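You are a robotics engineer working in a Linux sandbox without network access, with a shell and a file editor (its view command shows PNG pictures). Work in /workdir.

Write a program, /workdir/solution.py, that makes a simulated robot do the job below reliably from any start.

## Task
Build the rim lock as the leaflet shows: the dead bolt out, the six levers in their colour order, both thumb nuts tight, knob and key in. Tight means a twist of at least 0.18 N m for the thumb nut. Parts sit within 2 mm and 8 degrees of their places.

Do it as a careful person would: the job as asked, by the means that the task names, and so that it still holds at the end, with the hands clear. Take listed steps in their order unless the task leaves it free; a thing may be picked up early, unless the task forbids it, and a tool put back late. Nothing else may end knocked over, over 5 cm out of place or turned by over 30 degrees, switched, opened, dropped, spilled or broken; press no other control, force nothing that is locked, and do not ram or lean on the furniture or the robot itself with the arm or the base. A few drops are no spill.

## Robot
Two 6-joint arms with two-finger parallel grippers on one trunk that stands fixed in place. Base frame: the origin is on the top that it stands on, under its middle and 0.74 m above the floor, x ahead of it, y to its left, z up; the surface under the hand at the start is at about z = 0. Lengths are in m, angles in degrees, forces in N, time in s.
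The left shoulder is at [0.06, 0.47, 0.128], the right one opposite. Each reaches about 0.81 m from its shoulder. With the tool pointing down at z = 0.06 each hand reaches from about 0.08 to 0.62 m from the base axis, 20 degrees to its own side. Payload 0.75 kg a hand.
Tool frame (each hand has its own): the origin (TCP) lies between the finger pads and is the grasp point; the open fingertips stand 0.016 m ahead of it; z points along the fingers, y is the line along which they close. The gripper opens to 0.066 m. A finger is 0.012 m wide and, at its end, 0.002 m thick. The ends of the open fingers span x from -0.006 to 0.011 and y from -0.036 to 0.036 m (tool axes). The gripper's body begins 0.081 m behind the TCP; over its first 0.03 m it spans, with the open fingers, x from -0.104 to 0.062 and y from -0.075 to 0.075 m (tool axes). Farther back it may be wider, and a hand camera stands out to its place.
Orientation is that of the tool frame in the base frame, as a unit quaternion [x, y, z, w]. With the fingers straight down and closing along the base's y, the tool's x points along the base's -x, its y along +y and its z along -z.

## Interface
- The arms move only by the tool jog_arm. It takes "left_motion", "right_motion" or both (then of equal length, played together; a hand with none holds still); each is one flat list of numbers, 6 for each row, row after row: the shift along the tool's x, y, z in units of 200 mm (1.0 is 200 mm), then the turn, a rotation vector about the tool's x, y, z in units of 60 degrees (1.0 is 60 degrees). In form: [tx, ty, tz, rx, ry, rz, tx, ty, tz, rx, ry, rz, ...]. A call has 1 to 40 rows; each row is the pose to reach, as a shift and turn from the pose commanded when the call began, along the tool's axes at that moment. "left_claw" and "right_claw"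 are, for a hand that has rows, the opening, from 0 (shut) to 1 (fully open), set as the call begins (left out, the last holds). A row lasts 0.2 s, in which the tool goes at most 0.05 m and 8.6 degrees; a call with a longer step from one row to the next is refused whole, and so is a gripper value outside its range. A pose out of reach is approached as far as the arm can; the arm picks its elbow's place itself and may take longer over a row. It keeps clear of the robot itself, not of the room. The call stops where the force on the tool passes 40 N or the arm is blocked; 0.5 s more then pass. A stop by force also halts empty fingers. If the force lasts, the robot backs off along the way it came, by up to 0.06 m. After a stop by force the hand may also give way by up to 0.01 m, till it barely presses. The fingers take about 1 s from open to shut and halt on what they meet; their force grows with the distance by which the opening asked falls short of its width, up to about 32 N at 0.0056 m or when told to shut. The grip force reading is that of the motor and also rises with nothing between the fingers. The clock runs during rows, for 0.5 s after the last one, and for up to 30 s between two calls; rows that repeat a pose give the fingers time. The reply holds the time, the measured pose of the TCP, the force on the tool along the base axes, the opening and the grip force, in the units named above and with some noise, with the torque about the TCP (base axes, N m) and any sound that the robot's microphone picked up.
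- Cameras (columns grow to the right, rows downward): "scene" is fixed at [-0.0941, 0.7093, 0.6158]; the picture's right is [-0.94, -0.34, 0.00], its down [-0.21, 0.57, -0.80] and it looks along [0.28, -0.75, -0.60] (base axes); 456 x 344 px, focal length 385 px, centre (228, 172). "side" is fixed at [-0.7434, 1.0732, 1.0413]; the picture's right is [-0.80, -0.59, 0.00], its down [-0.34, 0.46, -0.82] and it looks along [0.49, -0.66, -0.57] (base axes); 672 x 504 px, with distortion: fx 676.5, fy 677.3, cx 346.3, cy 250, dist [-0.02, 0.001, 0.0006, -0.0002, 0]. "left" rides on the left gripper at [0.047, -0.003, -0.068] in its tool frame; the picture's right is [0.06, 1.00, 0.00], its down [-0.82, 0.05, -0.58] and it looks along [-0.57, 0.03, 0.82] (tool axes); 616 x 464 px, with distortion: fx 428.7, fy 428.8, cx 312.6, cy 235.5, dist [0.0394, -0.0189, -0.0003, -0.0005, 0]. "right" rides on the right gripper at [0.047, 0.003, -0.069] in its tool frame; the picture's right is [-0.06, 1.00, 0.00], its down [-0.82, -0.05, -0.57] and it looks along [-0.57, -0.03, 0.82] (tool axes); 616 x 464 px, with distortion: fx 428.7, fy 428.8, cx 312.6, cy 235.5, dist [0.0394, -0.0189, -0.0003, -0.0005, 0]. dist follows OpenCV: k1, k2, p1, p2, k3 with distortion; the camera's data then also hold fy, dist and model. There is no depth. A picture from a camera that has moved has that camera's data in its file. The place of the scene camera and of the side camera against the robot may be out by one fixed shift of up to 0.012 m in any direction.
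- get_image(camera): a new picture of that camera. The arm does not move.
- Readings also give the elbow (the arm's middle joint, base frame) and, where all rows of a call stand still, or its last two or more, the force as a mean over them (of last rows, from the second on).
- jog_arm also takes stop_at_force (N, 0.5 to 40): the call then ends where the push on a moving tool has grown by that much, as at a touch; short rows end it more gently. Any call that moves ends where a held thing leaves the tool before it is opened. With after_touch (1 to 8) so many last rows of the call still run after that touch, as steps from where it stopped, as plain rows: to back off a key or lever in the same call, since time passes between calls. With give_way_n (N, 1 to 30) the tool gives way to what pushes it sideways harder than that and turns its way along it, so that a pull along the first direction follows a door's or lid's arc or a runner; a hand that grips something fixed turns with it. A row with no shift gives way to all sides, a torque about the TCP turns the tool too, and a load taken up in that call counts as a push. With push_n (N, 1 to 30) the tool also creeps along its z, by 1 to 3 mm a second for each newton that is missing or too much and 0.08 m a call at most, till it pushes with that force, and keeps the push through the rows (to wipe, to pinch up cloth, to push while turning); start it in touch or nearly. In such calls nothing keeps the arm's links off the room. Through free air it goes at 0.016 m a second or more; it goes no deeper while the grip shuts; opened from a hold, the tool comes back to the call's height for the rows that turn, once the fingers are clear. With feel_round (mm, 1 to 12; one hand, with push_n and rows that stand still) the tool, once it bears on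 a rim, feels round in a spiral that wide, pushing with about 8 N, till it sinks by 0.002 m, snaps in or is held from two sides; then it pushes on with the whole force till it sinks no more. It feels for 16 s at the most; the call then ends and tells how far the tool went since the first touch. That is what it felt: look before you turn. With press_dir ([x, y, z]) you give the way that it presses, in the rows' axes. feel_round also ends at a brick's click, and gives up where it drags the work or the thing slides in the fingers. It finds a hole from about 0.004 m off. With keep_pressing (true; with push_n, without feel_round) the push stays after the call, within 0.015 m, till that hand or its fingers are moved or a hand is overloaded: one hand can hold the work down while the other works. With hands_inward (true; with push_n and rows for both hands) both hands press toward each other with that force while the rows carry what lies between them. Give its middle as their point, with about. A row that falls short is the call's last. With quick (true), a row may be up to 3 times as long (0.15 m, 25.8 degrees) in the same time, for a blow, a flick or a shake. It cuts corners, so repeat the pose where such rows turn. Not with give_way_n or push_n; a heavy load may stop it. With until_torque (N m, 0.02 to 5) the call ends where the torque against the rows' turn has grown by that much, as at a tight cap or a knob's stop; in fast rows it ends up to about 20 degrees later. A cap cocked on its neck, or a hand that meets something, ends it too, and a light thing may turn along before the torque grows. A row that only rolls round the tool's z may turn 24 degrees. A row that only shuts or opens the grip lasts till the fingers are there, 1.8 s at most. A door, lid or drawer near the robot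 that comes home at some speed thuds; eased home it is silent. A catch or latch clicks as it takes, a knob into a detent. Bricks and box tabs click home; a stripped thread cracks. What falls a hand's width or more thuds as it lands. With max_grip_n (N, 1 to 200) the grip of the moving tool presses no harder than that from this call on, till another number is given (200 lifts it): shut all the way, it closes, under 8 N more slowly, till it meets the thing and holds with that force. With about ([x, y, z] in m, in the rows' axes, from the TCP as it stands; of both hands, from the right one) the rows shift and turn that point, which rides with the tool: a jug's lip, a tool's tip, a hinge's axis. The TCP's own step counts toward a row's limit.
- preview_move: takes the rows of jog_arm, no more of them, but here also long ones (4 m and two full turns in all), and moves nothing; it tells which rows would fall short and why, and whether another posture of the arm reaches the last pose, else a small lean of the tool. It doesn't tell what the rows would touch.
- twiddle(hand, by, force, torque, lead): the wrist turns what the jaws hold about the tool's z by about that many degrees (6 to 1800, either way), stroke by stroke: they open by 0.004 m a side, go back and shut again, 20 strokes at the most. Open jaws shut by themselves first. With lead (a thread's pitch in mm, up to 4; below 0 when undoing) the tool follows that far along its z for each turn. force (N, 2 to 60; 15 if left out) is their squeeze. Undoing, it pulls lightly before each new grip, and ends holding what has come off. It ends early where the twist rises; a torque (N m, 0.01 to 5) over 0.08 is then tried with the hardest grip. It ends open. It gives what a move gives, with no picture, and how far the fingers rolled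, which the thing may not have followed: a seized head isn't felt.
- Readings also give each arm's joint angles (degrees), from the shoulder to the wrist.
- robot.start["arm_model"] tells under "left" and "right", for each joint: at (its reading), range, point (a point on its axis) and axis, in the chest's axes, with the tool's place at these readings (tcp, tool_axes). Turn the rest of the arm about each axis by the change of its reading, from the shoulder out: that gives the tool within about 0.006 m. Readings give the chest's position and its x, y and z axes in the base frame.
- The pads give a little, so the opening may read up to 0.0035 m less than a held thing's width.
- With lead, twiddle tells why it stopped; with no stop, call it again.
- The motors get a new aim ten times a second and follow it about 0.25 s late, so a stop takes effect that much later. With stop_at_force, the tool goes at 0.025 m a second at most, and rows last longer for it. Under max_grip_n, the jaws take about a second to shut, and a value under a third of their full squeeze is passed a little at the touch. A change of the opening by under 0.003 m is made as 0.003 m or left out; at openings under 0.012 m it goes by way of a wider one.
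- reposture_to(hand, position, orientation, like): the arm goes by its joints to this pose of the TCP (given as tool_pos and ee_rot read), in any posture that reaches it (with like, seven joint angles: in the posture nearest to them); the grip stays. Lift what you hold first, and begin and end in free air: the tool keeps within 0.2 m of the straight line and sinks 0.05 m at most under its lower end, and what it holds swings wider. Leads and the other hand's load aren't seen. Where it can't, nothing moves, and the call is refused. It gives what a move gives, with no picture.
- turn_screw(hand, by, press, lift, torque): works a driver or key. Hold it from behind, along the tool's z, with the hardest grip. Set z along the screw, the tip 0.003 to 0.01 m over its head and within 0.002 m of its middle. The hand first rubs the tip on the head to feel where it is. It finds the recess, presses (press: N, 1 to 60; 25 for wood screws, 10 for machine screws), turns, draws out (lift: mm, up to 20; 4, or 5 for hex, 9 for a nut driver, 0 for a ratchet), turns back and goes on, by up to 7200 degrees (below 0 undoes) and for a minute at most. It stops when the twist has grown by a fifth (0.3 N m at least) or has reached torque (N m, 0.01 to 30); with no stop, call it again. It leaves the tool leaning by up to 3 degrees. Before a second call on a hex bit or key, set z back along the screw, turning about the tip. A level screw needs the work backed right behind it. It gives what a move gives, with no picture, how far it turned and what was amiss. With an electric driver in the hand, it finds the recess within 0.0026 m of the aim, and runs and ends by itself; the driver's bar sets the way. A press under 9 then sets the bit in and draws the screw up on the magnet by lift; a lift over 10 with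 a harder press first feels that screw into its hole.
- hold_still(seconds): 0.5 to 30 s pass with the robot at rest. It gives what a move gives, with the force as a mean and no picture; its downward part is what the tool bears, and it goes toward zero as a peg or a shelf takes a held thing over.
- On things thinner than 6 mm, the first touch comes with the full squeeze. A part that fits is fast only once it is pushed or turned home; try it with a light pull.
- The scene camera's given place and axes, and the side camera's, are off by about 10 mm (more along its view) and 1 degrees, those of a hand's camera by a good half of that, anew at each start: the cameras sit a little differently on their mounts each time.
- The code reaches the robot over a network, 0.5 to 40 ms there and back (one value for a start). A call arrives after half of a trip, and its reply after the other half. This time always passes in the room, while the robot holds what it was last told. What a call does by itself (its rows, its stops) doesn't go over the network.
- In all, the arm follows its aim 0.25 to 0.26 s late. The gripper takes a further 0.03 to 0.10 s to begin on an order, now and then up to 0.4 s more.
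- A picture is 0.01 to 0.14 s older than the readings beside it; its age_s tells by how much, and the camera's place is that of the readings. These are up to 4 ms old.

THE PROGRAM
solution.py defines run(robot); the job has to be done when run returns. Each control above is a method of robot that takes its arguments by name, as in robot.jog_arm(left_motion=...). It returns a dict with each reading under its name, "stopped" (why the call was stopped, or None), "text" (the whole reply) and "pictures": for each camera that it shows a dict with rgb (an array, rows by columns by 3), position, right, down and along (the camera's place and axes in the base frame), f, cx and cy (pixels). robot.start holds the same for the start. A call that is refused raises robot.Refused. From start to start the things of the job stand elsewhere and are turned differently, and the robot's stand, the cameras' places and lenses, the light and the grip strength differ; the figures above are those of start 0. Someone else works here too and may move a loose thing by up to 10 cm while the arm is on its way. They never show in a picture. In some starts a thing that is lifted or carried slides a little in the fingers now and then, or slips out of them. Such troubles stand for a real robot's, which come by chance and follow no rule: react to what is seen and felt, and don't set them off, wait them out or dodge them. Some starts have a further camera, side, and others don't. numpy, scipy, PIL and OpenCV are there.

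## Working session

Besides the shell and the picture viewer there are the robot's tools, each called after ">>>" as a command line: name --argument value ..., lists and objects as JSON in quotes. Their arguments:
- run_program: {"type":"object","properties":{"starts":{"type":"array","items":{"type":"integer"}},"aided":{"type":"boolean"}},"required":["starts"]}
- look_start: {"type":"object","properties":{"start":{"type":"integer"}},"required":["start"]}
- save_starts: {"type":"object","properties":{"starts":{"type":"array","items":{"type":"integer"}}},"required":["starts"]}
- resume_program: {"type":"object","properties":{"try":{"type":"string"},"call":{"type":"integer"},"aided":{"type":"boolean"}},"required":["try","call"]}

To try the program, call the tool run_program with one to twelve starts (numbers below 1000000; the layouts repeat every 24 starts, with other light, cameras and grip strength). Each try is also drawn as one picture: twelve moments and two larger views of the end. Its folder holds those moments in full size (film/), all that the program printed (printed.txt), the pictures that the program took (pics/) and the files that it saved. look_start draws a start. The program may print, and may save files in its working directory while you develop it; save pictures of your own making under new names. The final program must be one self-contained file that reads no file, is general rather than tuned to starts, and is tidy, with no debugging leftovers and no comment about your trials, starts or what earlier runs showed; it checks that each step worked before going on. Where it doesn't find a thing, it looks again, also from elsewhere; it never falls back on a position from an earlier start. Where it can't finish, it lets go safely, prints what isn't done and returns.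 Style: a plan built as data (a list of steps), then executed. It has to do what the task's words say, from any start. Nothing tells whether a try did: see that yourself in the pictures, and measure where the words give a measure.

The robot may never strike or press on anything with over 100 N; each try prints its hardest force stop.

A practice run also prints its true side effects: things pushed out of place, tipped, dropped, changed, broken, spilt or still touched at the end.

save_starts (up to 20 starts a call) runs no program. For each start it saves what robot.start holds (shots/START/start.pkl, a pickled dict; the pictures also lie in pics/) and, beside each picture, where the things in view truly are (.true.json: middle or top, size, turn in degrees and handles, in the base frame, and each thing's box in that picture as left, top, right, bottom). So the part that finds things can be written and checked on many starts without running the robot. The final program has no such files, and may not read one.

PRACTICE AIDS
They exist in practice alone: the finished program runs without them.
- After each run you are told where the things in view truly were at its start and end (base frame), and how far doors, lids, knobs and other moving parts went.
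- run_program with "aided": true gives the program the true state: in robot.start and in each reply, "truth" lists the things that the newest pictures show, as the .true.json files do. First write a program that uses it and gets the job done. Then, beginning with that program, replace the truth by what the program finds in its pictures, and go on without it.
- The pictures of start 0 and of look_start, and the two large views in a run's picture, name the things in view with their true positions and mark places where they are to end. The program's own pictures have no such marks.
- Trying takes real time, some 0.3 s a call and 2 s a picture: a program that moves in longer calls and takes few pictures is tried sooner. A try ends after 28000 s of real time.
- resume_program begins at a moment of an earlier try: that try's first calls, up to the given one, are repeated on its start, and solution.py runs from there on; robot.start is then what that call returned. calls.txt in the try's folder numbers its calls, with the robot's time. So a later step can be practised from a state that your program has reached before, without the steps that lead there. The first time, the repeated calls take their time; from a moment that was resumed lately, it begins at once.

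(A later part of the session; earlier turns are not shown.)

```bash
cd /workdir && cat src/80_fitter.py src/90_plan.py src/95_run.py
```

```text
# ---------------------------------------------------------------- handling parts

ARM_DOUBT = spread(0.8, 0.8, 0.8, 0.25, 0.25, 0.25)  # of a calibrated camera's place
CASE_PLAY = spread(0.8, 0.8, 0, 0, 0, 0.4)
TIPS, PADS = at(PAD_MIDDLE, 0, FINGER_TIP), at(PAD_MIDDLE, 0, FINGER_TIP - 3)
SLIDES = spread(1, 0.3, 0.8, 1, 3, 1), spread(4, 0.5, 4, 4, 14, 4)  # of a part between the pads: usual, and after a slip
CLAMPED = spread(0.3, 0.3, 0.3, 1, 0.4, 1)  # the same for a part that is held by its faces
# What is tried where a part does not sink: lifting it so far, coming down shifted or tilted so, stirring or feeling so far.
Coax = collections.namedtuple("Coax", "lift offset stir feel", defaults=(0, np.eye(4), 0, 0))
FEELING = Coax(), Coax(), Coax(feel=3), Coax(2.5), Coax(2.5, feel=4), Coax(2.5, at(1.5, 0, 0)), Coax(2.5, at(-1.5, 0, 0), feel=4)
PECKING = (Coax(), Coax(), Coax(2.5), Coax(stir=1.5), Coax(2.5), Coax(2.5, at(0.8, 0, 0)), Coax(2.5, at(-0.8, 0, 0)),
           Coax(2.5, stir=2.2), Coax(2.5, at(1.5, 0, 0)), Coax(2.5, at(-1.5, 0, 0)), Coax(2.5, stir=2.8))
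ROCKING = (Coax(), Coax(), Coax(stir=1.5), *[Coax(0, at(0, 0, 10) @ rz(way) @ rx(tilt) @ rz(-way) @ at(0, 0, -10), 1.5)
                                             for tilt in (2.5, 4.5) for way in (0, 180, 90, 270)])


def note(*words):
    pass


class Handler:
    """Takes parts up and puts them down, looking before and after."""

    def __init__(self, rig, bench):
        self.rig, self.bench, self.snagged = rig, bench, False

    def in_sight(self, view, *without):
        """What may hide a thing in this view, the part in the hand included."""
        arm, blockers = view.arm, view.blockers(self.rig.standing(*without))
        if arm.held and arm.held not in without:
            blockers.append((arm.held.shape, inv(arm.camera) @ arm.in_hand, 1.5))
        return blockers

    def landmark(self):
        """What shows of the case, with its cover once that is on, and the things that this stands for."""
        case, cover = self.bench.case, self.bench.named("cover")[0]
        if cover.seat is not None:
            return Shape().add(case.shape).add(cover.shape), (case, cover)
        return case.shape, (case,)

    def set_by_case(self, view):
        """Sets the hand's place right by the case in a view; what is off in the level is partly put down to the case."""
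        arm, case, (shape, things) = view.arm, self.bench.case, self.landmark()
        place, _, fit = view.observe(shape, case.place, ARM_DOUBT + CASE_PLAY, self.in_sight(view, *things))
        note("case", fit.score, fit.count, to_step(inv(case.place) @ place))
        if fit.score < 0.3 or fit.count < 40:
            return False
        seen = to_step(inv(case.place) @ inv(view.fix) @ place)
        shift = level(case.place @ from_step(seen * (0.6, 0.6, 0, 0, 0, 0.5)) @ inv(case.place), 0)
        for thing in self.bench.lock():
            thing.place = shift @ thing.place
        arm.fix = view.fix = case.place @ inv(place) @ view.fix
        return True

    def look_at_part(self, view, part, doubt):
        """Refines the place of a part that lies somewhere; tells whether it showed there, and that way round."""
        (place, cov, fit), *others = [view.observe(part.shape, part.place @ spin, part.cov + doubt, self.in_sight(view, part))
                                      for spin in (np.eye(4), *part.kind.lookalikes)]
        note(part.name, fit.score, fit.count, to_step(inv(part.place) @ place), *[other.score for _, _, other in others])
        there = fit.score > max([part.kind.plain] + [0.9 * other.score for _, _, other in others])
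        if there:
            part.place, part.cov = place, cov
        return there

    def see_held(self, view, slide, moved=np.eye(4)):
        """Observes the part in the hand, as moved about the pads and with a doubt of how it slid."""
        arm, axes = view.arm, carry(inv(view.arm.in_hand) @ PADS)
        guess = arm.hand @ PADS @ moved @ inv(PADS) @ arm.in_hand
        return view.observe(arm.held.shape, guess, arm.held.cov + axes @ slide @ axes.T, view.blockers([]))

    def believe_held(self, arm, place, cov, fit):
        note("in hand", fit.score, fit.count, to_step(inv(PADS) @ inv(arm.hand) @ place @ inv(arm.in_hand) @ PADS))
        if fit.score > 0.7 * arm.held.kind.plain:
            arm.in_hand, arm.held.cov = inv(arm.hand) @ place, cov

    def look_in_hand(self, view):
        """Finds how the part sits between the fingers."""
        def better(one, other, lead):
            return one if one[2].score > other[2].score + lead and one[2].evidence > other[2].evidence else other

        part = view.arm.held
        if part.grip.edgewise:
            return
        best = better(self.see_held(view, SLIDES[1]), self.see_held(view, SLIDES[0]), 0.06)
        if best[2].score < part.kind.plain + 0.1:
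            for angle, depth in itertools.product((-40, -20, 0, 20, 40), (0, 5)):
                best = better(self.see_held(view, SLIDES[1], at(0, 0, depth) @ ry(angle)), best, 0.1)
        if part.kind.blind:
            doubt, blockers = best[1] + spread(.3, .3, .3, .5, .5, 6), view.blockers([])
            best = max((view.observe(part.shape, best[0] @ spin, doubt, blockers) for spin in (np.eye(4), *part.kind.blind)),
                       key=lambda option: option[2].score)
        self.believe_held(view.arm, *best)

    def check_hold(self, arm):
        if arm.lost_hold:
            raise Snag(f"the {arm.held.name} slipped")

    def grasp(self, part, move):
        """Looks at a part from just above it and shuts the fingers on it."""
        arm, grip, short = move.arm, move.grip, move.take.short
        turned = inv(part.place) @ move.take.place
        part.tried.append((arm, move.take.place @ grip.place))
        arm.take_aim()
        self.rig.travel(arm, move.take.place @ grip.place @ at(0, 0, -HOVER), move.take.opening)
        if not self.look_at_part(self.rig.picture(arm), part, ARM_DOUBT):
            raise Snag(f"the {part.name} is not where it was")
        goal = raised(part.place, short) @ turned @ grip.place @ TIPS
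        arm.glide(goal @ at(0, 0, -14) @ inv(TIPS))
        arm.settle(goal @ at(0, 0, -14), TIPS, (2, 1.3, 4, 2, 2, 2), goes=3)
        arm.glide(goal @ at(0, 0, -2.5) @ inv(TIPS))
        if short:
            # a thin part is taken with the fingertips resting on what it lies on
            arm.settle(raised(goal, 1), TIPS, (1.3, 1.3, 1.5, 1.5, 2, 1.5), goes=4)
            for _ in range(2):
                arm.nudge(raised(goal, -short - 0.5), TIPS, (1, 1, 1, 1.5, 2, 1.5), free=False)
        else:
            arm.settle(goal, TIPS, (1.3, 1.5, 0.7, 1.5, 2, 1.5))
        note("before grip", arm.miss(goal, TIPS), short, arm.force)
        if np.linalg.norm(arm.miss(goal, TIPS)[:3]) > 4:
            raise Snag(f"the fingers did not get to the {part.name}")
        arm.work_fingers(0, relax=not short)
        note("after grip", arm.miss(goal, TIPS), arm.width)
        if not -4.5 < arm.width - grip.width < 2 or arm.width < 1.5:
            raise Snag(f"the fingers did not close on the {part.name} as they should")
        arm.held, arm.in_hand, arm.hold_width = part, inv(arm.hand) @ part.place @ turned, arm.width
        off = (inv(grip.place) @ inv(arm.in_hand))[1, 3]
        arm.in_hand, part.cov, part.grip = at(0, off, 0) @ arm.in_hand, spread(.3, .3, .3, .5, .5, .5), grip
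        part.tried.pop()
        arm.doubt_sag(0.2)

    def take(self, part, move):
        self.grasp(part, move)
        move.arm.lift(30, pace=0.2)
        self.check_hold(move.arm)
        if move.grip.edgewise:
            self.believe_held(move.arm, *self.see_held(self.rig.picture(move.arm), CLAMPED))

    def lower(self, arm, goal, tip, start, end, play, enough, coaxing=PECKING):
        """Feels a frame on the hand down onto a goal, from one height to another.

        Returns that frame as it had to be shifted or tilted on the way, or None if it did not get near enough.
        """
        height = lowest = -arm.miss(goal, tip)[2]
        stalls, allowed, as_hand = 0, (*play[:2], 0.5, 1, 1, play[2]), rz(heading(inv(tip)))
        while height > end + (enough if stalls else 0.7) and stalls < len(coaxing):
            coax, wary = coaxing[stalls], height > start - 4 or stalls
            led, target = tip @ as_hand @ coax.offset @ inv(as_hand), max(end - 0.5 - stalls, height - (3 if wary else 6))
            touch = max(target, min(height - 0.3, start)) if wary else target
            if coax.lift:
                arm.nudge(raised(goal, height + coax.lift), led, allowed, free=False)
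            arm.nudge(raised(goal, touch), led, allowed, touch - target, free=False)
            stuck = -arm.miss(goal, tip)[2] > lowest - 1.5
            if stuck and coax.stir:
                arm.stir(tip, coax.stir * np.array([1, 1, min(play[2], 2.5)]))
            if stuck and coax.feel:
                arm.feel(coax.feel)
            self.check_hold(arm)
            wanted, height = height - target, -arm.miss(goal, tip)[2]
            note("  lower", stalls, arm.miss(goal, tip), arm.force)
            stalls, tip = (0, led) if lowest - height > min(wanted, 3) / 2 else (stalls + 1, tip)
            lowest = min(lowest, height)
        return tip if height < end + enough else None

    def let_go(self, arm, opening, place):
        arm.work_fingers(opening)
        arm.held.place, arm.held = place, None
        arm.doubt_sag(0.2)

    def back_off(self, arm):
        arm.glide(arm.hand @ at(0, 0, -HOVER - 5))

    def held_grip(self, arm):
        return Grip(inv(arm.in_hand), round(arm.hold_width + 1), topple=arm.held.grip.topple)

    def set_down(self, arm):
        """Puts the part in the hand on a free spot of the table, as upright as it can."""
        part = arm.held
        self.look_in_hand(self.rig.picture(arm))
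        grip = self.held_grip(arm)
        leave = Planner(self.rig, self.bench, part).put_aside(arm, grip)
        if leave is None or not self.rig.way(arm, raised(leave.place, 20) @ grip.place):
            return self.leave_here(arm)
        note("set down", to_step(leave.place), lean(leave.place), leave.short, 180 - lean(leave.place @ grip.place))
        self.rig.travel(arm, raised(leave.place, 20) @ grip.place)
        self.check_hold(arm)
        goal = at(*leave.place[:3, 3])
        tip = arm.in_hand @ inv(leave.place) @ goal
        arm.glide(raised(goal, leave.short + 6) @ inv(tip))
        self.lower(arm, goal, tip, 6, leave.short - 1.5, (3, 3, 5), 4)
        self.let_go(arm, leave.opening + 4, leave.place)
        self.back_off(arm)

    def leave_here(self, arm):
        """Lowers the part in the hand to whatever is under it, and lets it go."""
        start, room, load = arm.hand, self.rig.room(arm), arm.bulk()
        depth = next(depth for depth in itertools.count(0, 2) if room.gap(load, raised(start, -depth - 2)) < 0)
        arm.glide(raised(start, -depth))
        self.let_go(arm, arm.width + 7, arm.hand @ arm.in_hand)
        arm.glide(start)

    def recover(self, arm):
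        """Gets a hand clear after a snag, with nothing in it."""
        arm.take_aim()
        if arm.held and arm.lost_hold:
            part, place = arm.held, arm.hand @ arm.in_hand
            point = apply(place, part.kind.middle)
            floor = CASE_STOREYS[1] if covers(self.bench.case, point) else self.bench.support(point)
            part.place, arm.held = raised(place, min(0, floor + 6 - point[2])), None
        if not arm.held and arm.width > 1 and arm.gripping:
            arm.work_fingers(arm.width + 7)
        if arm.hand[2, 3] < 100 and self.rig.things[0].shape.gap(arm.bulk(), raised(arm.hand, 35)) > 3:
            arm.lift(35)
        if arm.held:
            self.set_down(arm)
# ---------------------------------------------------------------- the plan

SEAT_LIMITS = np.array([1.7, 1.7, 2, 4.5, 4.5, 6])
# A part that another passes through, the height down to which that keeps to it, and what helps it on from there.
Gate = collections.namedtuple("Gate", "name height coaxing")
# Where the fingertips come down in a part's axes, along which axis they push, between what limits no push is needed there,
# and by how much each push outdoes the one before.
Shove = collections.namedtuple("Shove", "point axis least most farther")


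class FitStep:
    """A part goes down onto its seat, which is given in the axes of the thing that it sits on.

    entry    its height when it first meets something
    lead     the point of it that is aimed
    play     its room in x, y and heading
    drop     how far it may fall into place
    enough   how near it must get
    through  its Gate
    pitches  those of the grips that will do
    slide    if nothing holds it along x, where it is led from its seat once down
    slack    how much further off it may lie in x, y and heading, as it is then pushed home
    needs    the PushStep that is done again if it does not go in
    beside   where it shows best, in x and y from its hole
    wobble   how loosely it sits
    coaxing  what helps it in
    """
    action = staticmethod(Builder.fit)

    def __init__(self, name, on, seat, entry, lead=(0, 0, 0), play=(0.5, 0.5, 1.5), drop=3, enough=2.5, through=None,
                 slide=None, slack=(0, 0, 0), needs=None, pitches=(-90, 90), screwed=False, beside=(0, 0), wobble=1,
                 coaxing=PECKING):
        self.name, self.on, self.seat, self.entry, self.lead, self.play = name, on, seat, entry, lead, play
        self.drop, self.enough, self.through, self.slide, self.needs = drop, enough, through, slide, needs
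        self.pitches, self.screwed, self.beside, self.coaxing = pitches, screwed, beside, coaxing
        self.limits = SEAT_LIMITS * (wobble, wobble, 1, wobble, wobble, wobble) + (*slack[:2], 0, 0, 0, slack[2])

    def allows(self, grip, slack=1):
        return self.pitches[0] - slack < grip.pitch < self.pitches[1] + slack and grip.slant < 60


class PushStep:
    """A bolt is pushed home with these Shoves, as far as it needs them."""
    action = staticmethod(Builder.push_home)

    def __init__(self, name, *shoves):
        self.name, self.shoves = name, shoves


LEVER_ORDER = "red", "white", "blue", "black", "green", "purple"
BOLT_OUT = PushStep("dead bolt", Shove((15.3, 0, 12), 0, -1, np.inf, 2))
LATCH_OUT = PushStep("latch", Shove((2.1, 0, 12), 0, -1, np.inf, 1))
LATCH_STRAIGHT = PushStep("latch", *LATCH_OUT.shoves, Shove((-9, 0, 3), 1, -1.1, 1.1, 0.7))
PLAN = [
    FitStep("dead bolt", "case", at(15.87, -6, FLOOR), 22.45, lead=(44, 0, 0), play=(0.6, 0.4, 0.7), slide=0, slack=(3, 0, 0)),
    BOLT_OUT,
    *[FitStep(colour + " lever", "case", at(*PIVOT, FLOOR + 3 + 2.5 * k), 19.45 - 2.5 * k, lead=(47.9, 0, 0),
              play=(0.4, 0.5, 0.6), needs=BOLT_OUT) for k, colour in enumerate(LEVER_ORDER)],
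    FitStep("key bush", "case", at(*KEY_PIN, FLOOR), 18.4, play=(0.5, 0.5, 5), drop=9),
    FitStep("packing washer", "case", at(*PIVOT, FLOOR + 18), 4.5, play=(0.8, 0.8, 5), pitches=(-20, 20)),
    FitStep("latch", "case", at(30.1, 27.8, FLOOR), 22.45, lead=(30, 0, 0), play=(0.6, 0.4, 0.7), drop=10, slide=0,
            slack=(3, 3, 3)),
    LATCH_STRAIGHT,
    FitStep("latch spring", "case", at(-31.3, 28, -10.4), 5.7, play=(0.6, 0.5, 2), slide=-1.5, pitches=(-20, 20),
            needs=LATCH_STRAIGHT),
    LATCH_STRAIGHT,
    FitStep("follower", "case", at(*FOLLOWER_HOLE, FLOOR), 16.8, play=(0.4, 0.4, 1.5), drop=0, enough=1.6,
            through=Gate("latch", 4, PECKING), needs=LATCH_STRAIGHT),
    LATCH_OUT,
    BOLT_OUT,
    FitStep("cover", "case", at(0, 0, 0), 12, lead=(0, -33, 0), play=(0.5, 0.5, 0.4)),
    *[FitStep("thumb nut", "case", at(*stud, COVER_THICKNESS), 9.5, play=(0.5, 0.5, 5), enough=1.8, pitches=(0, 0), screwed=True,
              coaxing=FEELING) for stud in STUDS],
    FitStep("key", "case", at(*KEYHOLE, -13.4), 15.9, play=(0.4, 0.4, 1), enough=1.8, through=Gate("cover", 12, ROCKING),
            beside=(8, 0), wobble=1.6, coaxing=FEELING),
    FitStep("knob", "follower", at(0, 0, 3.2), 34.3, play=(0.4, 0.4, 1.2), pitches=(20, 60), wobble=1.8),
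]
PART_NAMES = [step.name for step in PLAN if isinstance(step, FitStep)]




def run(robot):
    rig = Rig(robot)
    bench = Bench(rig, PART_NAMES)
    builder, left = Builder(rig, bench), list(PLAN)
    try:
        bench.survey()
        while left:
            builder.carry_out(left[0])
            left.pop(0)
        print("The lock is built.")
    except Exception as trouble:
        print(f"Stopped: {trouble}. Not done: {', '.join(step.name for step in left)}.")
        builder.snagged = True
    builder.withdraw()
```

```bash
cd /workdir && cat src/85_builder.py
```

```text
# ---------------------------------------------------------------- building the lock

THREAD_START = 5.0  # how high a nut stands when it meets the thread
RUNNING_TWIST, TIGHT_TWIST, AMPLE_TWIST = 0.15, 0.20, 0.24  # N m beyond the wrist's friction


class Builder(Handler):
    """Carries out the steps of the plan."""

    def choose(self, part, good_enough):
        """The best Move to the seat and, unless that is cheap, the best one to a free spot; one of them is not None."""
        for daring in (0, 1.2, 3, 6):
            planner = Planner(self.rig, self.bench, part, daring)
            move = planner.direct(part.place)
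            aside = None if move and move.cost < good_enough else planner.roundabout()
            if move or aside:
                return move, aside
        raise Snag(f"there is no way to take the {part.name}")

    def fetch(self, part):
        """Takes a part with a grip that can also fit it; if there is no good one, first puts it down better."""
        for go in range(5):
            if go:
                self.bench.find(part)
            move, aside = self.choose(part, 12 + 8 * go)
            note("move", move and (move.arm.side, round(move.cost, 1), move.take.opening, move.take.short, move.leave.opening, move.leave.short, round(180 - lean(move.take.place @ move.grip.place)), round(180 - lean(move.leave.place @ move.grip.place))))
            note("aside" if aside else "-", aside and (aside.arm.side, round(aside.cost, 1), aside.take.opening, aside.take.short, aside.leave.opening, aside.leave.short, round(180 - lean(aside.take.place @ aside.grip.place)), round(180 - lean(aside.leave.place @ aside.grip.place))))
            if move and not (aside and aside.cost < move.cost):
                self.take(part, move)
                return move.arm
            self.take(part, aside)
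            self.set_down(aside.arm)
        raise Snag(f"the {part.name} does not come to lie well")

    def plan_leave(self, step, arm, before=None):
        """How the part, as it sits in the hand, can be left on its seat; else it is put down to be taken anew."""
        part, grip, seats = arm.held, self.held_grip(arm), arm.held.seats()
        if before:
            seats = [(apart(before.place, seat)[1] / 5, seat) for _, seat in seats]
        leave = Planner(self.rig, self.bench, part).leave(arm, grip, seats, step.drop + min(step.drop, 2.5))
        if leave is None or not step.allows(grip, 5):
            self.set_down(arm)
            raise Snag(f"the {part.name} sat badly in the fingers")
        return leave

    def peek(self, arm):
        """Looks at the case past a part that hides it, from a little aside."""
        home, shape, room = arm.hand, self.landmark()[0], self.rig.room(arm)
        blockers, options = [(arm.held.shape, inv(arm.camera) @ arm.in_hand, 1.5)], []
        view = self.rig.picture(arm)
        for spin in spins(45):
            hand = at(*apply(spin, (30, 0, 12))) @ home
            if posture_cost(arm, hand) is not None and room.gap(hand_bulk(round(arm.width)), hand) > 8:
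                place = inv(hand @ arm.camera) @ self.bench.case.place
                options.append((len(view.visible(shape, place, blockers + view.blockers([]))[0]), hand))
        if options:
            arm.glide(max(options, key=lambda option: option[0])[1])
            self.set_by_case(self.rig.picture(arm))
            arm.glide(home)

    def sink(self, step, arm, tip, gate, goal, end):
        """Takes a frame on the hand down by way of a gate to a height over its goal; tells whether it got there."""
        arm.settle(raised(gate, step.entry + 3.5), tip, (0.9, 0.9, 2, 2, 2, 1.5 * step.play[2]), goes=5)
        note("over", arm.miss(goal, tip), end)
        led, coaxing = tip, step.coaxing if arm.held.grip.slant < 20 else PECKING
        if step.through:
            led = self.lower(arm, gate, tip, step.entry, step.through.height, step.play, 1.2, coaxing)
            coaxing = step.through.coaxing
        if led is None or self.lower(arm, goal, led, step.entry, end, step.play, step.enough, coaxing) is None:
            return False
        if step.slide is not None:
            arm.settle(goal @ at(step.slide, 0, end + 0.5), tip, (0.5, 1, 2, 3, 3, 3), goes=3, free=False)
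            note("slid", arm.miss(goal, tip))
        return True

    def insert(self, step, arm):
        """Brings the part in the hand down onto its seat; returns how to leave it there."""
        base, case = arm.held.base, self.bench.case
        guide = self.bench.named(step.through.name)[0] if step.through else base
        leave, up = self.plan_leave(step, arm), at(*apply(rz(heading(case.place)), (*step.beside, step.entry + 10)))
        self.rig.travel(arm, up @ leave.place @ inv(arm.in_hand))
        for _ in range(3 if step.needs else 6):
            self.check_hold(arm)
            view = self.rig.picture(arm)
            self.look_in_hand(view)
            if not self.set_by_case(view):
                self.peek(arm)
            elif guide is not case:
                self.look_at_part(view, guide, spread(.5, .4, .05, .05, .05, .4))
            leave = self.plan_leave(step, arm, leave)
            if apart(arm.hand @ arm.in_hand, leave.place)[1] > 5:
                self.rig.travel(arm, up @ leave.place @ inv(arm.in_hand))
                continue
            goal = at(*apply(base.place @ step.seat, step.lead)) @ rz(heading(case.place))
            tip, end = arm.in_hand @ inv(leave.place) @ goal, THREAD_START if step.screwed else leave.short
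            gate = level(guide.place @ inv(case.place @ guide.seat) @ goal, goal[2, 3]) if step.through else goal
            if self.sink(step, arm, tip, gate, goal, end):
                return leave
            arm.glide(raised(goal, step.entry + 6) @ inv(tip))
            arm.glide(up @ goal @ inv(tip))
        self.set_down(arm)
        if step.needs:
            self.push_home(step.needs)
        raise Snag(f"the {step.name} does not go in")

    def grip_nut(self, arm, nut):
        """Turns the open hand back, centres its axis on the nut and shuts it; returns how far it may turn."""
        def centre(within):
            goal = pose(rz(heading(arm.hand)) @ rx(180), apply(nut.place, (0, 0, 4.5)))
            on_axis = inv(from_step(arm.offsets[9:])) @ at(0, 0, FINGER_TIP)
            return arm.settle(goal, on_axis, (within, within, 1.2 * within, 2, 2, 20), 4)

        room, load = self.rig.room(arm, nut), hand_bulk(round(arm.width))
        angles = [a for a in range(-165, 166, 15) if room.gap(load, arm.fix @ arm.chain(np.r_[arm.q[:5], a])[-1]) < 1]
        first = max([a + 15 for a in angles if a < arm.q[5]], default=-165)
        last = min([a - 15 for a in angles if a > arm.q[5]], default=165)
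        if not centre(2.5):
            raise Snag("the hand is not over the nut")
        arm.roll(first, 23)
        if not self.look_at_part(self.rig.picture(arm), nut, spread(.5, .5, .5, .1, .1, .1)):
            raise Snag("the nut does not show between the fingers")
        centre(1.1)
        note("centred", to_step(inv(self.bench.case.place) @ nut.place)[:3])
        arm.work_fingers(0)
        if arm.width < 23:
            raise Snag("the fingers did not close on the nut")
        return last

    def screw(self, arm, nut):
        """Runs a nut down its stud in strokes of the wrist, slowly near the end, and tightens it; the fingers end open."""
        arm.roll(min(arm.aim[5] + 90, 165), 5, until_torque=RUNNING_TWIST)
        friction, opening = [], 34
        self.let_go(arm, opening, arm.hand @ arm.in_hand)
        nut.cov = spread(.5, .5, .5, .5, .5, .5)
        for _ in range(14):
            last = self.grip_nut(arm, nut)
            arm.roll(arm.aim[5] + 3, 1.5)
            friction.append(arm.twist)
            stride = 21 if self.off_seat(nut, nut.step.seat)[2] > 2.2 else 5
            free = arm.twist < AMPLE_TWIST and arm.roll(last, stride, until_torque=RUNNING_TWIST)
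            note("stroke", len(friction), free, friction[-1], arm.twist, arm.width, arm.q[5], arm.force)
            tight = not free and self.tighten(arm, min(np.median(friction), 0.1))
            arm.work_fingers(opening)
            if tight:
                return
            nut.place = raised(nut.place, -0.7 * free)
        raise Snag("the nut does not come tight")

    def tighten(self, arm, friction):
        """Turns on by a few degrees at most, as the fingers then slide; tells whether the wrist bears the twist wanted."""
        twists = []
        while len(twists) < 3 or len(twists) < 6 and np.mean(twists[-3:]) < AMPLE_TWIST:
            arm.roll(arm.aim[5] + (1 if twists else 3), 3.1)
            note("  tighten", arm.q[5], arm.aim[5] - arm.q[5], arm.twist, arm.width)
            twists.append(arm.twist - friction)
        return np.mean(twists[-3:]) > TIGHT_TWIST

    def off_seat(self, part, seat):
        """The step from a seat in the case's axes to the part's place, about the part's middle."""
        middle = at(*part.kind.middle)
        return to_step(inv(self.bench.case.place @ seat @ middle) @ part.place @ middle)

    def see_seat(self, part, seat, view):
        """How far a view shows the part off a seat; None if it does not show there."""
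        self.set_by_case(view)
        part.place, part.cov = self.bench.case.place @ seat, spread(1.2, 1, 0.7, 2, 2, 2)
        if not self.look_at_part(view, part, 0):
            return None
        if part.kind.stacked and self.bench.likeness([view], part.kind, part.place) < 0.25:
            return None
        miss, middle = self.off_seat(part, seat), at(*part.kind.middle)
        note("seated", miss, self.bench.likeness([view], part.kind, part.place))
        turned = rz(miss[5] * (len(part.kind.twins) == 1))
        part.place = self.bench.case.place @ seat @ middle @ at(*miss[:2], 0) @ turned @ inv(middle)
        return miss

    def look_at_seat(self, part, seat, earlier=()):
        point = apply(self.bench.case.place @ seat, part.kind.patch).mean(axis=0)
        return self.rig.look(point, 140 + part.kind.size / 2, unlike=earlier)

    def seated(self, step, part, views=()):
        """Whether the part is on its seat, by the views given or by one more; if so, it belongs to the lock from now on."""
        seat, views = part.base.seat @ step.seat, list(views)
        for k in range(len(views) + 1):
            view = views[k] if k < len(views) else self.look_at_seat(part, seat, views)
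            miss = view and self.see_seat(part, seat, view)
            if miss is not None and np.all(np.abs(miss) < step.limits):
                part.seat = seat
                return True
        return False

    def on_thread(self, step, nut):
        miss = self.off_seat(nut, step.seat)
        return np.linalg.norm(miss[:2]) < 3 and miss[2] < THREAD_START + 2.5 and lean(nut.place) < 12

    def fit(self, step):
        """Takes a part, brings it to its seat and checks that it sits there."""
        part = min((part for part in self.bench.named(step.name) if part.seat is None), key=lambda part: part.place is None)
        part.step, part.base = step, self.bench.named(step.on)[0]
        if not part.sure:
            last, seat = part.place, part.base.seat @ step.seat
            near = last is not None and np.linalg.norm(self.off_seat(part, seat)[:2]) < 6
            if near and not step.screwed and self.seated(step, part):
                return
            part.place = last
            self.bench.find(part)
        part.sure = False
        if step.screwed and self.on_thread(step, part):
            part.place = level(part.place, part.place[2, 3])
            move = Planner(self.rig, self.bench, part).direct(part.place)
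            if move is None:
                raise Lost("the nut on its stud is out of reach")
            arm = move.arm
            self.grasp(part, move)
        else:
            arm = self.fetch(part)
            leave = self.insert(step, arm)
        if step.screwed:
            self.screw(arm, part)
        else:
            self.let_go(arm, leave.opening, leave.place)
        self.back_off(arm)
        if not self.seated(step, part, [self.rig.picture(arm)]):
            raise Snag(f"the {part.name} does not sit right")

    def plan_shove(self, part, point, way, length):
        """The arm that has most room for a shove, and the poses of its fingertips at the beginning and at the end."""
        options, fingers = [], hand_bulk(0)
        for arm in self.rig.arms:
            room = self.rig.room(arm, part)
            for nearer, tilt, spin in itertools.product((0, 1.5), (0, -6, 6, -13, 13), spins(90)):
                start = at(*point + nearer * way) @ rx(tilt) @ spin @ DOWN
                hand = start @ inv(TIPS)
                touch = next(free for free in itertools.count(0, 0.2) if part.shape.gap(fingers, at(*free * way) @ hand) < 0.1)
                start, end = part.place @ start, part.place @ at(*(touch + length) * way) @ start
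                cost = posture_cost(arm, start @ inv(TIPS))
                gap = min(touch, *[room.gap(fingers, tips @ inv(TIPS)) for tips in (raised(start, 30), start, end)])
                if cost is not None and gap > -1.5:
                    options.append((cost + max(0, 3 - gap), arm, start, end))
        if not options:
            raise Snag(f"there is no room to push the {part.name}")
        return min(options, key=lambda option: option[0])[1:]

    def shove(self, part, point, way, length):
        """Brings the shut fingertips down at a point of a part, and pushes the part so far that way, all in its axes."""
        arm, *ends = self.plan_shove(part, point, way, length)
        before = part.place
        arm.take_aim()
        self.rig.travel(arm, raised(ends[0], 25) @ inv(TIPS), 0)
        arm.work_fingers(0)
        self.set_by_case(self.rig.picture(arm))
        start, end = (part.place @ inv(before) @ tips for tips in ends)
        along = (inv(end) @ part.place)[:3, :3] @ way
        arm.settle(raised(start, 14), TIPS, (1.2, 1.2, 3, 2, 2, 2), goes=3)
        arm.glide(start @ inv(TIPS))
        arm.settle(start, TIPS, (1.5, 1.5, 1, 2, 2, 2), goes=3)
        for _ in range(5):
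            note("push", arm.side, along, arm.miss(end, TIPS), arm.force)
            if arm.miss(end, TIPS)[:3] @ along < 0.3:
                break
            arm.nudge(end, TIPS, (*(1.2 - 0.8 * np.abs(along)), 2, 2, 2), free=False)
        arm.glide(raised(start, 30) @ inv(TIPS))

    def push_home(self, step):
        """Shoves a bolt that lies too far in, or askew, ever farther, until a picture shows it near enough to its seat."""
        part, views, beyond = self.bench.named(step.name)[0], [], collections.Counter()
        for lenience in np.linspace(1, 1.8, 9):
            views += filter(None, [self.look_at_seat(part, part.seat, views[-1:])])
            if not views or self.see_seat(part, part.seat, views[-1]) is None:
                continue
            moved = inv(self.bench.case.place @ part.seat) @ part.place
            for point, axis, least, most, farther in step.shoves:
                off = (apply(moved, point) - point)[axis]
                if not least < off / lenience < most:
                    self.shove(part, point, -np.sign(off) * np.eye(3)[axis], abs(off) + beyond[axis, off > 0])
                    beyond[axis, off > 0] += farther
                    break
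            else:
                return
        raise Lost(f"the {part.name} does not go home")

    def carry_out(self, step):
        for arm in self.rig.arms:
            arm.caution = CAUTION
        for _ in range(12):
            try:
                for arm in self.rig.arms if self.snagged else ():
                    self.recover(arm)
                self.snagged = False
                return step.action(self, step)
            except Snag as snag:
                print(f"{step.name}: {snag}")
                note("SNAG", snag)
                self.snagged = True
        raise Lost(f"the {step.name} could not be fitted")

    def withdraw(self):
        """Leaves both hands empty and clear of the work, as far as they can be."""
        for arm, _ in itertools.product(self.rig.arms, range(2)):
            try:
                if self.snagged:
                    self.recover(arm)
                self.rig.park(arm)
            except (Snag, Lost) as trouble:
                print(f"The {arm.side} hand could not withdraw: {trouble}")
                self.snagged = True
```

```bash
cd /workdir && cat src/20_picture.py src/52_view.py src/60_rig.py
```

```text
# ---------------------------------------------------------------- pictures

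class Fit:
    """A pose in the camera, what the picture alone says about it, and how well the edges matched."""

    def __init__(self, place, info=np.zeros((6, 6)), pull=np.zeros(6), score=0.0, count=0):
        self.place, self.info, self.pull, self.score, self.count = place, info, pull, score, count
        self.evidence = count * (score - 0.25)

    @property
    def distinct(self):
        """From 1 down to 0, where the matched edges all run one way: any straight line would do for those."""
        _, lesser, greater = np.linalg.eigvalsh(self.info[:3, :3])
        return min(1, 12 * lesser / max(greater, 1e-9))


class Picture:
    """An undistorted picture in which edge models are found."""

    def __init__(self, shot):
        self.focal = np.array([shot["f"], shot.get("fy", shot["f"])])
        self.centre = np.array([shot["cx"], shot["cy"]])
        self.size = shot["rgb"].shape[1::-1]
        lens = np.array([[self.focal[0], 0, self.centre[0]], [0, self.focal[1], self.centre[1]], [0, 0, 1]])
        maps = cv2.initUndistortRectifyMap(lens, np.array(shot.get("dist", np.zeros(5)), float), None, lens,
                                           self.size, cv2.CV_32FC1)
        raw = cv2.remap(shot["rgb"].astype(np.float32), *maps, cv2.INTER_CUBIC, borderMode=cv2.BORDER_REPLICATE)
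        self.rgb = cv2.GaussianBlur(np.clip(raw, 0, 255), (0, 0), 0.8)
        self.slopes = [cv2.Scharr(self.rgb, cv2.CV_32F, *d) / 32 for d in ((1, 0), (0, 1))]
        level = cv2.GaussianBlur(self.rgb.mean(axis=2), (0, 0), 2)
        self.grain = float(np.percentile(np.linalg.norm(self.slopes[0], axis=2), 35))
        self.faint = (0.5 + 1.6 * self.grain + 0.02 * level).astype(np.float32)
        self.trust = np.ones_like(self.faint)  # low on edges that are known to belong to something else
        axes = np.c_[shot["right"], shot["down"], shot["along"]]
        self.given = pose(Rotation.from_matrix(axes).as_matrix(), np.array(shot["position"]) * 1000)

    def project(self, points):
        return points[..., :2] / np.maximum(points[..., 2:], 1e-3) * self.focal + self.centre

    def rays(self, pixels):
        flat = (np.asarray(pixels, float) - self.centre) / self.focal
        return np.concatenate([flat, np.ones_like(flat[..., :1])], axis=-1)

    def inside(self, pixels, border=4):
        return np.all((pixels > border) & (pixels < np.array(self.size) - 1 - border), axis=-1)

    @staticmethod
    def read(layer, pixels):
        pixels = pixels.astype(np.float32)
        return cv2.remap(layer, pixels[..., 0], pixels[..., 1], cv2.INTER_LINEAR, borderMode=cv2.BORDER_REPLICATE)

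    def clear(self, seen, blockers):
        """Which points, given in the camera, are in the picture and behind no blocker: (shape, place, margin)."""
        keep = (seen[:, 2] > 20) & self.inside(self.project(seen))
        for other, where, margin in blockers:
            k = np.flatnonzero(keep)
            keep[k] = ~other.hides(inv(where)[:3, 3], apply(inv(where), seen[k]), margin)
        return keep

    def visible(self, shape, place, blockers=()):
        index, along = shape.seen_from(inv(place)[:3, 3])
        keep = self.clear(apply(place, shape.points(index, along)), blockers)
        return index[keep], along[keep]

    def outline(self, shape, place, index, along):
        """Pixels of edge samples, and the edges' normals there."""
        points = shape.points(index, along)
        pixels = self.project(apply(place, points))
        ahead = self.project(apply(place, points + 0.1 * unit(shape.edges[index, 1] - shape.edges[index, 0])))
        return points, pixels, unit(ahead - pixels)[:, ::-1] * [1, -1]

    def across(self, pixels, normals):
        """Slope across edges with these normals, and how sure it is (0 to 1) that one runs there."""
        gx, gy = (self.read(s, pixels) for s in self.slopes)
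        nx, ny = normals[:, None, :1], normals[:, None, 1:]
        slope = np.linalg.norm(gx * nx + gy * ny, axis=-1)
        clean = np.maximum(slope - 1.2 * np.linalg.norm(gy * nx - gx * ny, axis=-1), 0) ** 2
        return slope, self.read(self.trust, pixels) * clean / (clean + self.read(self.faint, pixels) ** 2)

    def edges_near(self, pixels, normals, reach):
        """For each sample the offsets of the edges found along its normal, and their weights."""
        offsets = np.arange(-int(reach) - 1, int(reach) + 2, dtype=float)
        slope, sure = self.across(pixels[:, None] + offsets[None, :, None] * normals[:, None], normals)
        a, b, c = slope[:, :-2], slope[:, 1:-1], slope[:, 2:]
        peak = (b > a) & (b >= c)
        fine = np.where(peak, 0.5 * (a - c) / np.minimum(a - 2 * b + c, -1e-6), 0)
        return offsets[1:-1] + fine, peak * sure[:, 1:-1]

    def rates(self, place, points, normals):
        """How many pixels each sample moves along its normal for a step of the shape in its own axes."""
        seen = apply(place, points)
        scaled = normals * self.focal / seen[:, 2:]
        g = np.c_[scaled, -np.sum(scaled * seen[:, :2], axis=1) / seen[:, 2]] @ place[:3, :3]
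        return np.c_[g, np.radians(np.cross(points, g))]

    def fit(self, shape, start, cov, blockers=(), reach=6.0, prior=None):
        """Pulls the shape onto the edges within reach pixels, held to the prior pose by cov."""
        stiff, prior = np.linalg.inv(cov), start if prior is None else prior
        place, index = start, None
        for width in [w for w in (16, 9, 5, 2.5) if w < reach] + [1.4, 0.8]:
            if index is None or width > 2:
                index, along = self.visible(shape, place, blockers)
            if len(index) < 8:
                return Fit(start)
            points, pixels, normals = self.outline(shape, place, index, along)
            offsets, sure = self.edges_near(pixels, normals, 2.5 * width + 1)
            rates, rows = self.rates(place, points, normals), np.arange(len(index))
            # the samples of one edge err together, and so count for less than their number
            share = 1 / (0.25 + 0.03 * np.bincount(index)[index]) / max(1.0, (width / 2) ** 2)
            away, step = to_step(inv(prior) @ place), np.zeros(6)
            for _ in range(5):
                miss = offsets - (rates @ step)[:, None]
                weights = sure / (1 + (miss / width) ** 2) ** 2
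                best = weights.argmax(axis=1)
                w = weights[rows, best] * share
                info = rates.T @ (rates * w[:, None])
                step = np.linalg.solve(info + stiff, rates.T @ (w * offsets[rows, best]) - stiff @ away)
            place = place @ from_step(step)
        miss = offsets[rows, best] - rates @ step
        score = np.average(sure[rows, best] * np.exp(-0.5 * (miss / 0.9) ** 2), weights=self.read(self.trust, pixels[None])[0])
        return Fit(place, info, rates.T @ (w * miss), float(score), len(index))

    def slide(self, shape, place, reach, blockers=(), keep=1):
        """The best places of the shape when it is shifted across the view by up to reach pixels."""
        index, along = self.visible(shape, place, blockers)
        if len(index) < 8:
            return []
        pick = np.linspace(0, len(index) - 1, min(len(index), 260)).astype(int)
        points, pixels, normals = self.outline(shape, place, index[pick], along[pick])
        steps = np.arange(-reach, reach + 1, 2.0)
        shifts = np.stack(np.meshgrid(steps, steps), axis=-1).reshape(-1, 2)
        score = np.array([self.across(pixels[:, None] + row, normals)[1].mean(axis=0) for row in np.split(shifts, len(steps))])
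        peaks = np.flatnonzero(score >= cv2.dilate(score, np.ones((5, 5), np.uint8)))
        depth = apply(place, points)[:, 2].mean()
        return [(score.flat[k], at(*(shifts[k] / self.focal * depth), 0) @ place)
                for k in peaks[np.argsort(-score.flat[peaks])[:keep]]]


# ---------------------------------------------------------------- views

class View(Picture):
    """A picture from a hand's camera, with the posture in which it was taken."""

    def __init__(self, shot, arm):
        super().__init__(shot)
        self.arm, self.q, self.fix, self.width = arm, arm.q, arm.fix, round(arm.width, 1)

    @property
    def camera(self):
        return self.fix @ self.arm.chain(self.q)[-1] @ self.arm.camera

    def blockers(self, things, margin=-0.1):
        """The fingers and the things, as far as they are in this picture."""
        found, back = [(fingers_bulk(self.width), inv(self.arm.camera), 1.5)], inv(self.camera)
        for thing in things:
            pixels = self.project(apply(back @ thing.place, thing.shape.hull))
            if np.all(pixels.max(axis=0) > 0) and np.all(pixels.min(axis=0) < self.size):
                found.append((thing.shape, back @ thing.place, margin))
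        return found

    def ground(self, pixels, height=0.0):
        """Where the rays through the pixels meet a level plane."""
        camera = self.camera
        rays = self.rays(pixels) @ camera[:3, :3].T
        return camera[:3, 3] + rays * ((height - camera[2, 3]) / np.minimum(rays[..., 2:], -0.05))

    def locate(self, shape, guess, cov, blockers):
        """The best fit of a shape near a guessed place in the room; its place is given in the camera."""
        prior = inv(self.camera) @ guess
        doubt = np.sqrt(cov.diagonal()[:3].max()) * self.focal[0] / max(np.linalg.norm(prior[:3, 3]), 60)
        starts = [prior]
        if doubt > 2:
            starts += [place for _, place in self.slide(shape, prior, 2 * int(min(1.5 * doubt, 30)), blockers, 3)]
        fits = [self.fit(shape, start, cov, blockers, 6 if doubt < 12 else 12, prior) for start in starts]

        def merit(fit):
            away = to_step(inv(prior) @ fit.place)
            return fit.score - 0.002 * away @ np.linalg.solve(cov, away)
        return max(fits, key=merit)

    def observe(self, shape, guess, cov, blockers):
        """The place of a shape and its covariance once this picture is taken in, and the fit behind them."""
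        fit = self.locate(shape, guess, cov, blockers)
        eye = inv(fit.place)[:3, 3] - shape.hull.mean(axis=0)
        # a slight error in a shape's size makes a large one in its distance
        ray = np.r_[eye, 0, 0, 0] * shape.vague / np.linalg.norm(np.ptp(shape.hull, axis=0))
        damping = np.linalg.inv(np.eye(6) + fit.info @ np.outer(ray, ray))
        pull = fit.pull + fit.info @ to_step(inv(guess) @ self.camera @ fit.place)
        cov = np.linalg.inv(np.linalg.inv(cov) + damping @ fit.info)
        return guess @ from_step(cov @ damping @ pull), cov, fit

    def shows(self, shape, place, blockers):
        """How much of the near side of a shape at this place is in sight."""
        place = inv(self.camera) @ place
        if np.linalg.norm(place[:3, 3]) > SIGHT:
            return 0.0
        index, along = shape.seen_from(inv(place)[:3, 3], most=120)
        return self.clear(apply(place, shape.points(index, along)), blockers).sum() / max(len(index), 1)

    def discount(self, things):
        """Lowers the trust in the edges of these things, so that nothing else is made out of them."""
        for thing in things:
            shape, blockers = thing.shape, self.blockers(other for other in things if other is not thing)
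            if len(shape.edges) and self.shows(shape, thing.place, blockers):
                place = inv(self.camera) @ thing.place
                index, along = self.visible(shape, place, blockers)
                fit = self.locate(shape, thing.place, spread(1.2, 1.2, 1.2, .4, .4, .6), blockers)
                half = 0.5 / np.bincount(shape.samples[0])[index]
                ends = np.stack([shape.points(index, along - half), shape.points(index, along + half)], axis=1)
                ends = self.project(apply(fit.place if fit.score > 0.3 else place, ends))
                cv2.polylines(self.trust, list(ends.round().astype(np.int32)), False, 0.3, 4)

    def tint(self, points):
        """Redness, blueness and brightness, as logarithms, of what shows within the outline of points in the room."""
        outline = cv2.convexHull(self.project(apply(inv(self.camera), points)).clip(-1e4, 1e4).astype(np.int32))
        mask = cv2.fillConvexPoly(np.zeros(self.rgb.shape[:2], np.uint8), outline, 1) > 0
        r, g, b = np.log(self.rgb[mask] + 6).T if mask.any() else np.zeros((3, 1))
        return np.median([r - g, b - g, g], axis=1)

    def spots(self, things, supports):
        """Where unexplained edges run in several directions, on the table or the supports, as (strength, pixel)."""
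        pixels = np.stack(np.meshgrid(*(np.arange(1.5, n, 4) for n in self.size)), axis=-1)
        seen = apply(inv(self.camera), self.ground(pixels, 3.0)).reshape(-1, 3)
        free = self.clear(seen, self.blockers([t for t in things if t not in supports], 2.5))
        free = (free & (np.linalg.norm(seen, axis=1) < SIGHT)).reshape(pixels.shape[:2]).astype(np.uint8)
        free = cv2.resize(cv2.erode(free, None), self.size, interpolation=cv2.INTER_NEAREST)
        for thing in supports:
            place = inv(self.camera) @ thing.place
            edges = thing.shape.edges[np.unique(self.visible(thing.shape, place, self.blockers(supports))[0])]
            for ends in apply(place, edges[:, :2]):
                if ends[:, 2].min() > 20:
                    cv2.line(free, *self.project(ends).astype(int).tolist(), 0, 6)
        xx, xy, yy = (np.sum(self.slopes[i] * self.slopes[j], axis=2) for i, j in ((0, 0), (0, 1), (1, 1)))
        tensor = np.dstack([xx, xy, yy]) * (free / (xx + yy + (6 * self.faint) ** 2))[..., None]
        found = []
        for sigma in (7, 18):
            xx, xy, yy = cv2.split(cv2.GaussianBlur(tensor, (0, 0), sigma))
            lesser = sigma * (xx + yy - np.hypot(xx - yy, 2 * xy))
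            peaks = np.argwhere((lesser > 0.7) & (lesser >= cv2.dilate(lesser, np.ones((3 * sigma,) * 2))))
            found += [(lesser[y, x], np.array([x, y], float)) for y, x in peaks]
        found.sort(key=lambda spot: -spot[0])
        return [spot for k, spot in enumerate(found) if all(np.linalg.norm(spot[1] - other) > 18 for _, other in found[:k])]

    def share(self, shape, fit):
        """How much of the shape's near side this picture shows."""
        return fit.count / max(len(shape.seen_from(inv(fit.place)[:3, 3])[0]), 1)

    def hunt(self, shape, places, reach, cell, cov, things, tries=4):
        """The best fit of a shape that lies like one of the places, anywhere within reach of them."""
        centre = np.mean([apply(place, shape.hull).mean(axis=0) for place in places], axis=0)
        size = np.linalg.norm(np.ptp(shape.hull, axis=0)) / 2
        chart, blockers = Chart([self], centre, reach + 1.2 * size, cell, things), self.blockers(things)
        matches = chart.sweep(shape, places, reach, keep=1)[:tries]
        pixels = 3 * cell * self.focal[0] / np.linalg.norm(centre - chart.eye)
        fits = [self.fit(shape, inv(self.camera) @ place, cov, blockers, max(6, 2 * pixels)) for _, place in matches]
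        return max(fits, key=lambda fit: fit.score * fit.distinct * min(1, self.share(shape, fit) / 0.6))


# ---------------------------------------------------------------- the robot in its room

LOW_CRUISE, CRUISE, HIGH_CRUISE = 55, 78, 170  # heights of travel: of a load, over all parts, and before the survey
PARK = {"left": at(200, 340, 230) @ DOWN, "right": at(200, -340, 230) @ DOWN}


class Thing:
    def __init__(self, name, shape, place=None):
        self.name, self.shape, self.place = name, shape, place
        self.seat = None  # its place in the case's axes, once it belongs to the lock


class Room(Shape):
    """What a hand must keep clear of.  The robot itself keeps it off the pole too, and goes by its readings in that."""

    def __init__(self, arm):
        super().__init__()
        self.arm, self.pole = arm, pole_bulk(arm.caution, arm.caution - CAUTION)

    def gap(self, load, hand):
        q = self.arm.joints_for(hand) if hand[0, 3] < 160 and abs(hand[1, 3]) < 200 else None
        return min(super().gap(load, hand), np.inf if q is None else self.pole.gap(load, tool_pose(self.arm.side, q)))


class Rig:
    """Both arms with their cameras, what stands round them, and the ways between."""

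    def __init__(self, robot):
        self.robot = robot
        self.arms = [Arm(self, side) for side in SHOULDER]
        self.things = [Thing("stand", stand_bulk(), np.eye(4))]
        self.cruise = HIGH_CRUISE
        for arm in self.arms:
            arm.read(robot.start)

    def call(self, name, **arguments):
        try:
            reply = getattr(self.robot, name)(**arguments)
        except self.robot.Refused as refusal:
            raise Snag(f"{name} was refused: {refusal}")
        for arm in self.arms:
            arm.read(reply)
        return reply

    def picture(self, arm):
        return View(self.robot.get_image(camera=arm.side)["pictures"][arm.side], arm)

    def find_camera(self, arm, view):
        """Learns from the fingers in a picture where the camera sits in the hand."""
        shape = fingers_shape(view.width)
        if arm.camera_cov is None:
            arm.camera = inv(tool_pose(arm.side, view.q)) @ view.given
            starts = [place for depth in range(-30, 31, 4)
                      for _, place in view.slide(shape, at(0, 0, depth) @ inv(arm.camera), 120, keep=2)]
            fits = [view.fit(shape, start, spread(3, 3, 3, .5, .5, .5), reach=8) for start in starts]
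            fit, cov = max(fits, key=lambda fit: fit.score), spread(5, 5, 5, .5, .5, .5)
        else:
            cov = arm.camera_cov + spread(.1, .1, .1, .02, .02, .02)
            fit = view.fit(shape, inv(arm.camera), cov, reach=3)
        if fit.score > 0.57:
            arm.camera, arm.camera_cov = inv(fit.place), np.linalg.inv(np.linalg.inv(cov) + fit.info)

    def standing(self, *without):
        """The things whose places are known and that no hand holds."""
        without += tuple(arm.held for arm in self.arms)
        return [thing for thing in self.things if thing.place is not None and thing not in without]

    def room(self, arm, *without):
        """All that this arm must keep clear of, as one shape; the other hand counts as parked."""
        shape = Room(arm)
        for thing in self.standing(*without):
            shape.add(thing.shape, thing.place, edges=False)
        return shape.add(hand_bulk(FULL_OPENING), PARK[self.other(arm).side], edges=False)

    def other(self, arm):
        return self.arms[arm is self.arms[0]]

    def route(self, arm, start, goal, room, load):
        """Postures that lead up, across and down from one pose of the hand to another; None if there is no way."""
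        def lowest(hand):
            return apply(hand, load.hull)[:, 2].min()

        step = to_step(inv(start) @ goal)
        near = np.linalg.norm((goal - start)[:2, 3]) < 40 and np.linalg.norm(step[3:]) < 25
        floor = min(lowest(start), lowest(goal))
        cruise = LOW_CRUISE if arm.held else self.cruise
        for level in (floor if near else max(floor, cruise)) + np.array([0, 15, 35, 65, 100, 150]):
            over = [raised(end, max(0, level - lowest(end))) for end in (start, goal)]
            up, down = line(start, over[0]), [over[1]] + line(over[1], goal)
            postures = [arm.joints_for(hand) for hand in up + down]
            if min(map(arm.room_at, postures)) < min(1, arm.room_at(arm.q) - 3):
                continue
            a, b = postures[len(up) - 1:len(up) + 1]
            count = int(np.abs((b - a) * [2, 2, 2, 1, 1, 0.6]).max() / 5) + 2
            across = [arm.fix @ arm.chain(q)[-1] for q in np.linspace(a, b, count)]
            if (all(room.gap(load, hand) > 7 and lowest(hand) > level - 12 for hand in across)
                    and all(room.gap(load, hand) > min(0, room.gap(load, start)) - 1 for hand in up[:-1] + down[1:-1])):
                return postures
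        return None

    def way_out(self, arm, hand, room, load):
        """Postures that shift the hand out of a tight spot step by step, and then park it; None if there are none."""
        least, park, seen, queue = min(3, room.gap(load, hand)), PARK[arm.side], set(), [(0, [(0, 0, 0)])]
        while queue and len(seen) < 700:
            shifts = heapq.heappop(queue)[1]
            rest = self.route(arm, at(*shifts[-1]) @ hand, park, room, load)
            if rest:
                return [arm.joints_for(at(*shift) @ hand) for shift in shifts] + rest
            for shift in set(itertools.product(*[(s - 12, s, s + 12) for s in shifts[-1]])) - seen:
                seen.add(shift)
                there = at(*shift) @ hand
                if arm.room_at(arm.joints_for(there)) > 1 and (gap := room.gap(load, there)) > least:
                    heapq.heappush(queue, (0.3 * apart(there, park)[0] - min(gap, 40), shifts + [shift]))
        return None

    def way(self, arm, goal, opening=None):
        """A free route from where the hand is, if need be by open ground and round corners; None if there is none."""
        room, load = self.room(arm), arm.bulk(opening)
        path = self.route(arm, arm.hand, goal, room, load)
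        for stop in PARK[arm.side], at(220, SHOULDER[arm.side][1] / 3, 220) @ DOWN:
            first = not path and self.route(arm, arm.hand, stop, room, load)
            second = first and self.route(arm, stop, goal, room, load)
            path = first + second if second else path
        back = not path and self.way_out(arm, goal, room, load)
        out = back and self.way_out(arm, arm.hand, room, load)
        return out + back[::-1] if out else path

    def travel(self, arm, goal, opening=None):
        if goal is not PARK[arm.side]:
            self.park(self.other(arm))
        arm.fix = np.eye(4)
        path = self.way(arm, goal, opening)
        if path is None:
            raise Snag("there is no free way for the " + arm.side + " hand")
        arm.follow(path, opening=opening)
        arm.check_arrival()

    def park(self, arm):
        if np.linalg.norm((arm.hand - PARK[arm.side])[:3, 3]) > 40:
            self.travel(arm, PARK[arm.side])

    def look(self, point, distance, arms=None, azimuths=range(0, 360, 30), pitches=(-10, 15, -30), unlike=()):
        """Takes a picture of a point from a free pose, if it can from a direction unlike those of earlier views."""
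        point, options = np.array(point, float), []
        for arm in arms or self.arms:
            room, load = self.room(arm), hand_bulk(FULL_OPENING)
            for azimuth, pitch, extra in itertools.product(azimuths, pitches, (0, 30, 70, 120)):
                hand = rz(azimuth) @ ry(pitch) @ rx(180)
                ray = (hand @ arm.camera)[:3, :3] @ unit(np.array([0, -0.17, 1]))
                eye = point - ray * (distance + extra)
                hand = at(*(eye - (hand @ arm.camera)[:3, 3])) @ hand
                q = arm.joints_for(hand)
                if arm.room_at(q) > 6 and q[2] > 25:
                    alike = max([ray @ unit(point - view.camera[:3, 3]) for view in unlike], default=0)
                    cost = np.abs(q - arm.q).max() / 200 + extra / 60 + 8 * max(0, alike - 0.6) + abs(q[2] - 100) / 100
                    cost += 5 * (pitch < -25)
                    options.append((cost, arm, hand, eye, room, load))
        for _, arm, hand, eye, room, load in sorted(options, key=lambda option: option[0]):
            hidden = room.hides(eye, point[None] + 0.2 * distance * unit(eye - point))[0]
            if not hidden and room.gap(load, hand) > 12 and self.way(arm, hand, FULL_OPENING):
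                try:
                    self.travel(arm, hand, None if arm.held else FULL_OPENING)
                except Snag:
                    return None
                return self.picture(arm)
        return None
```

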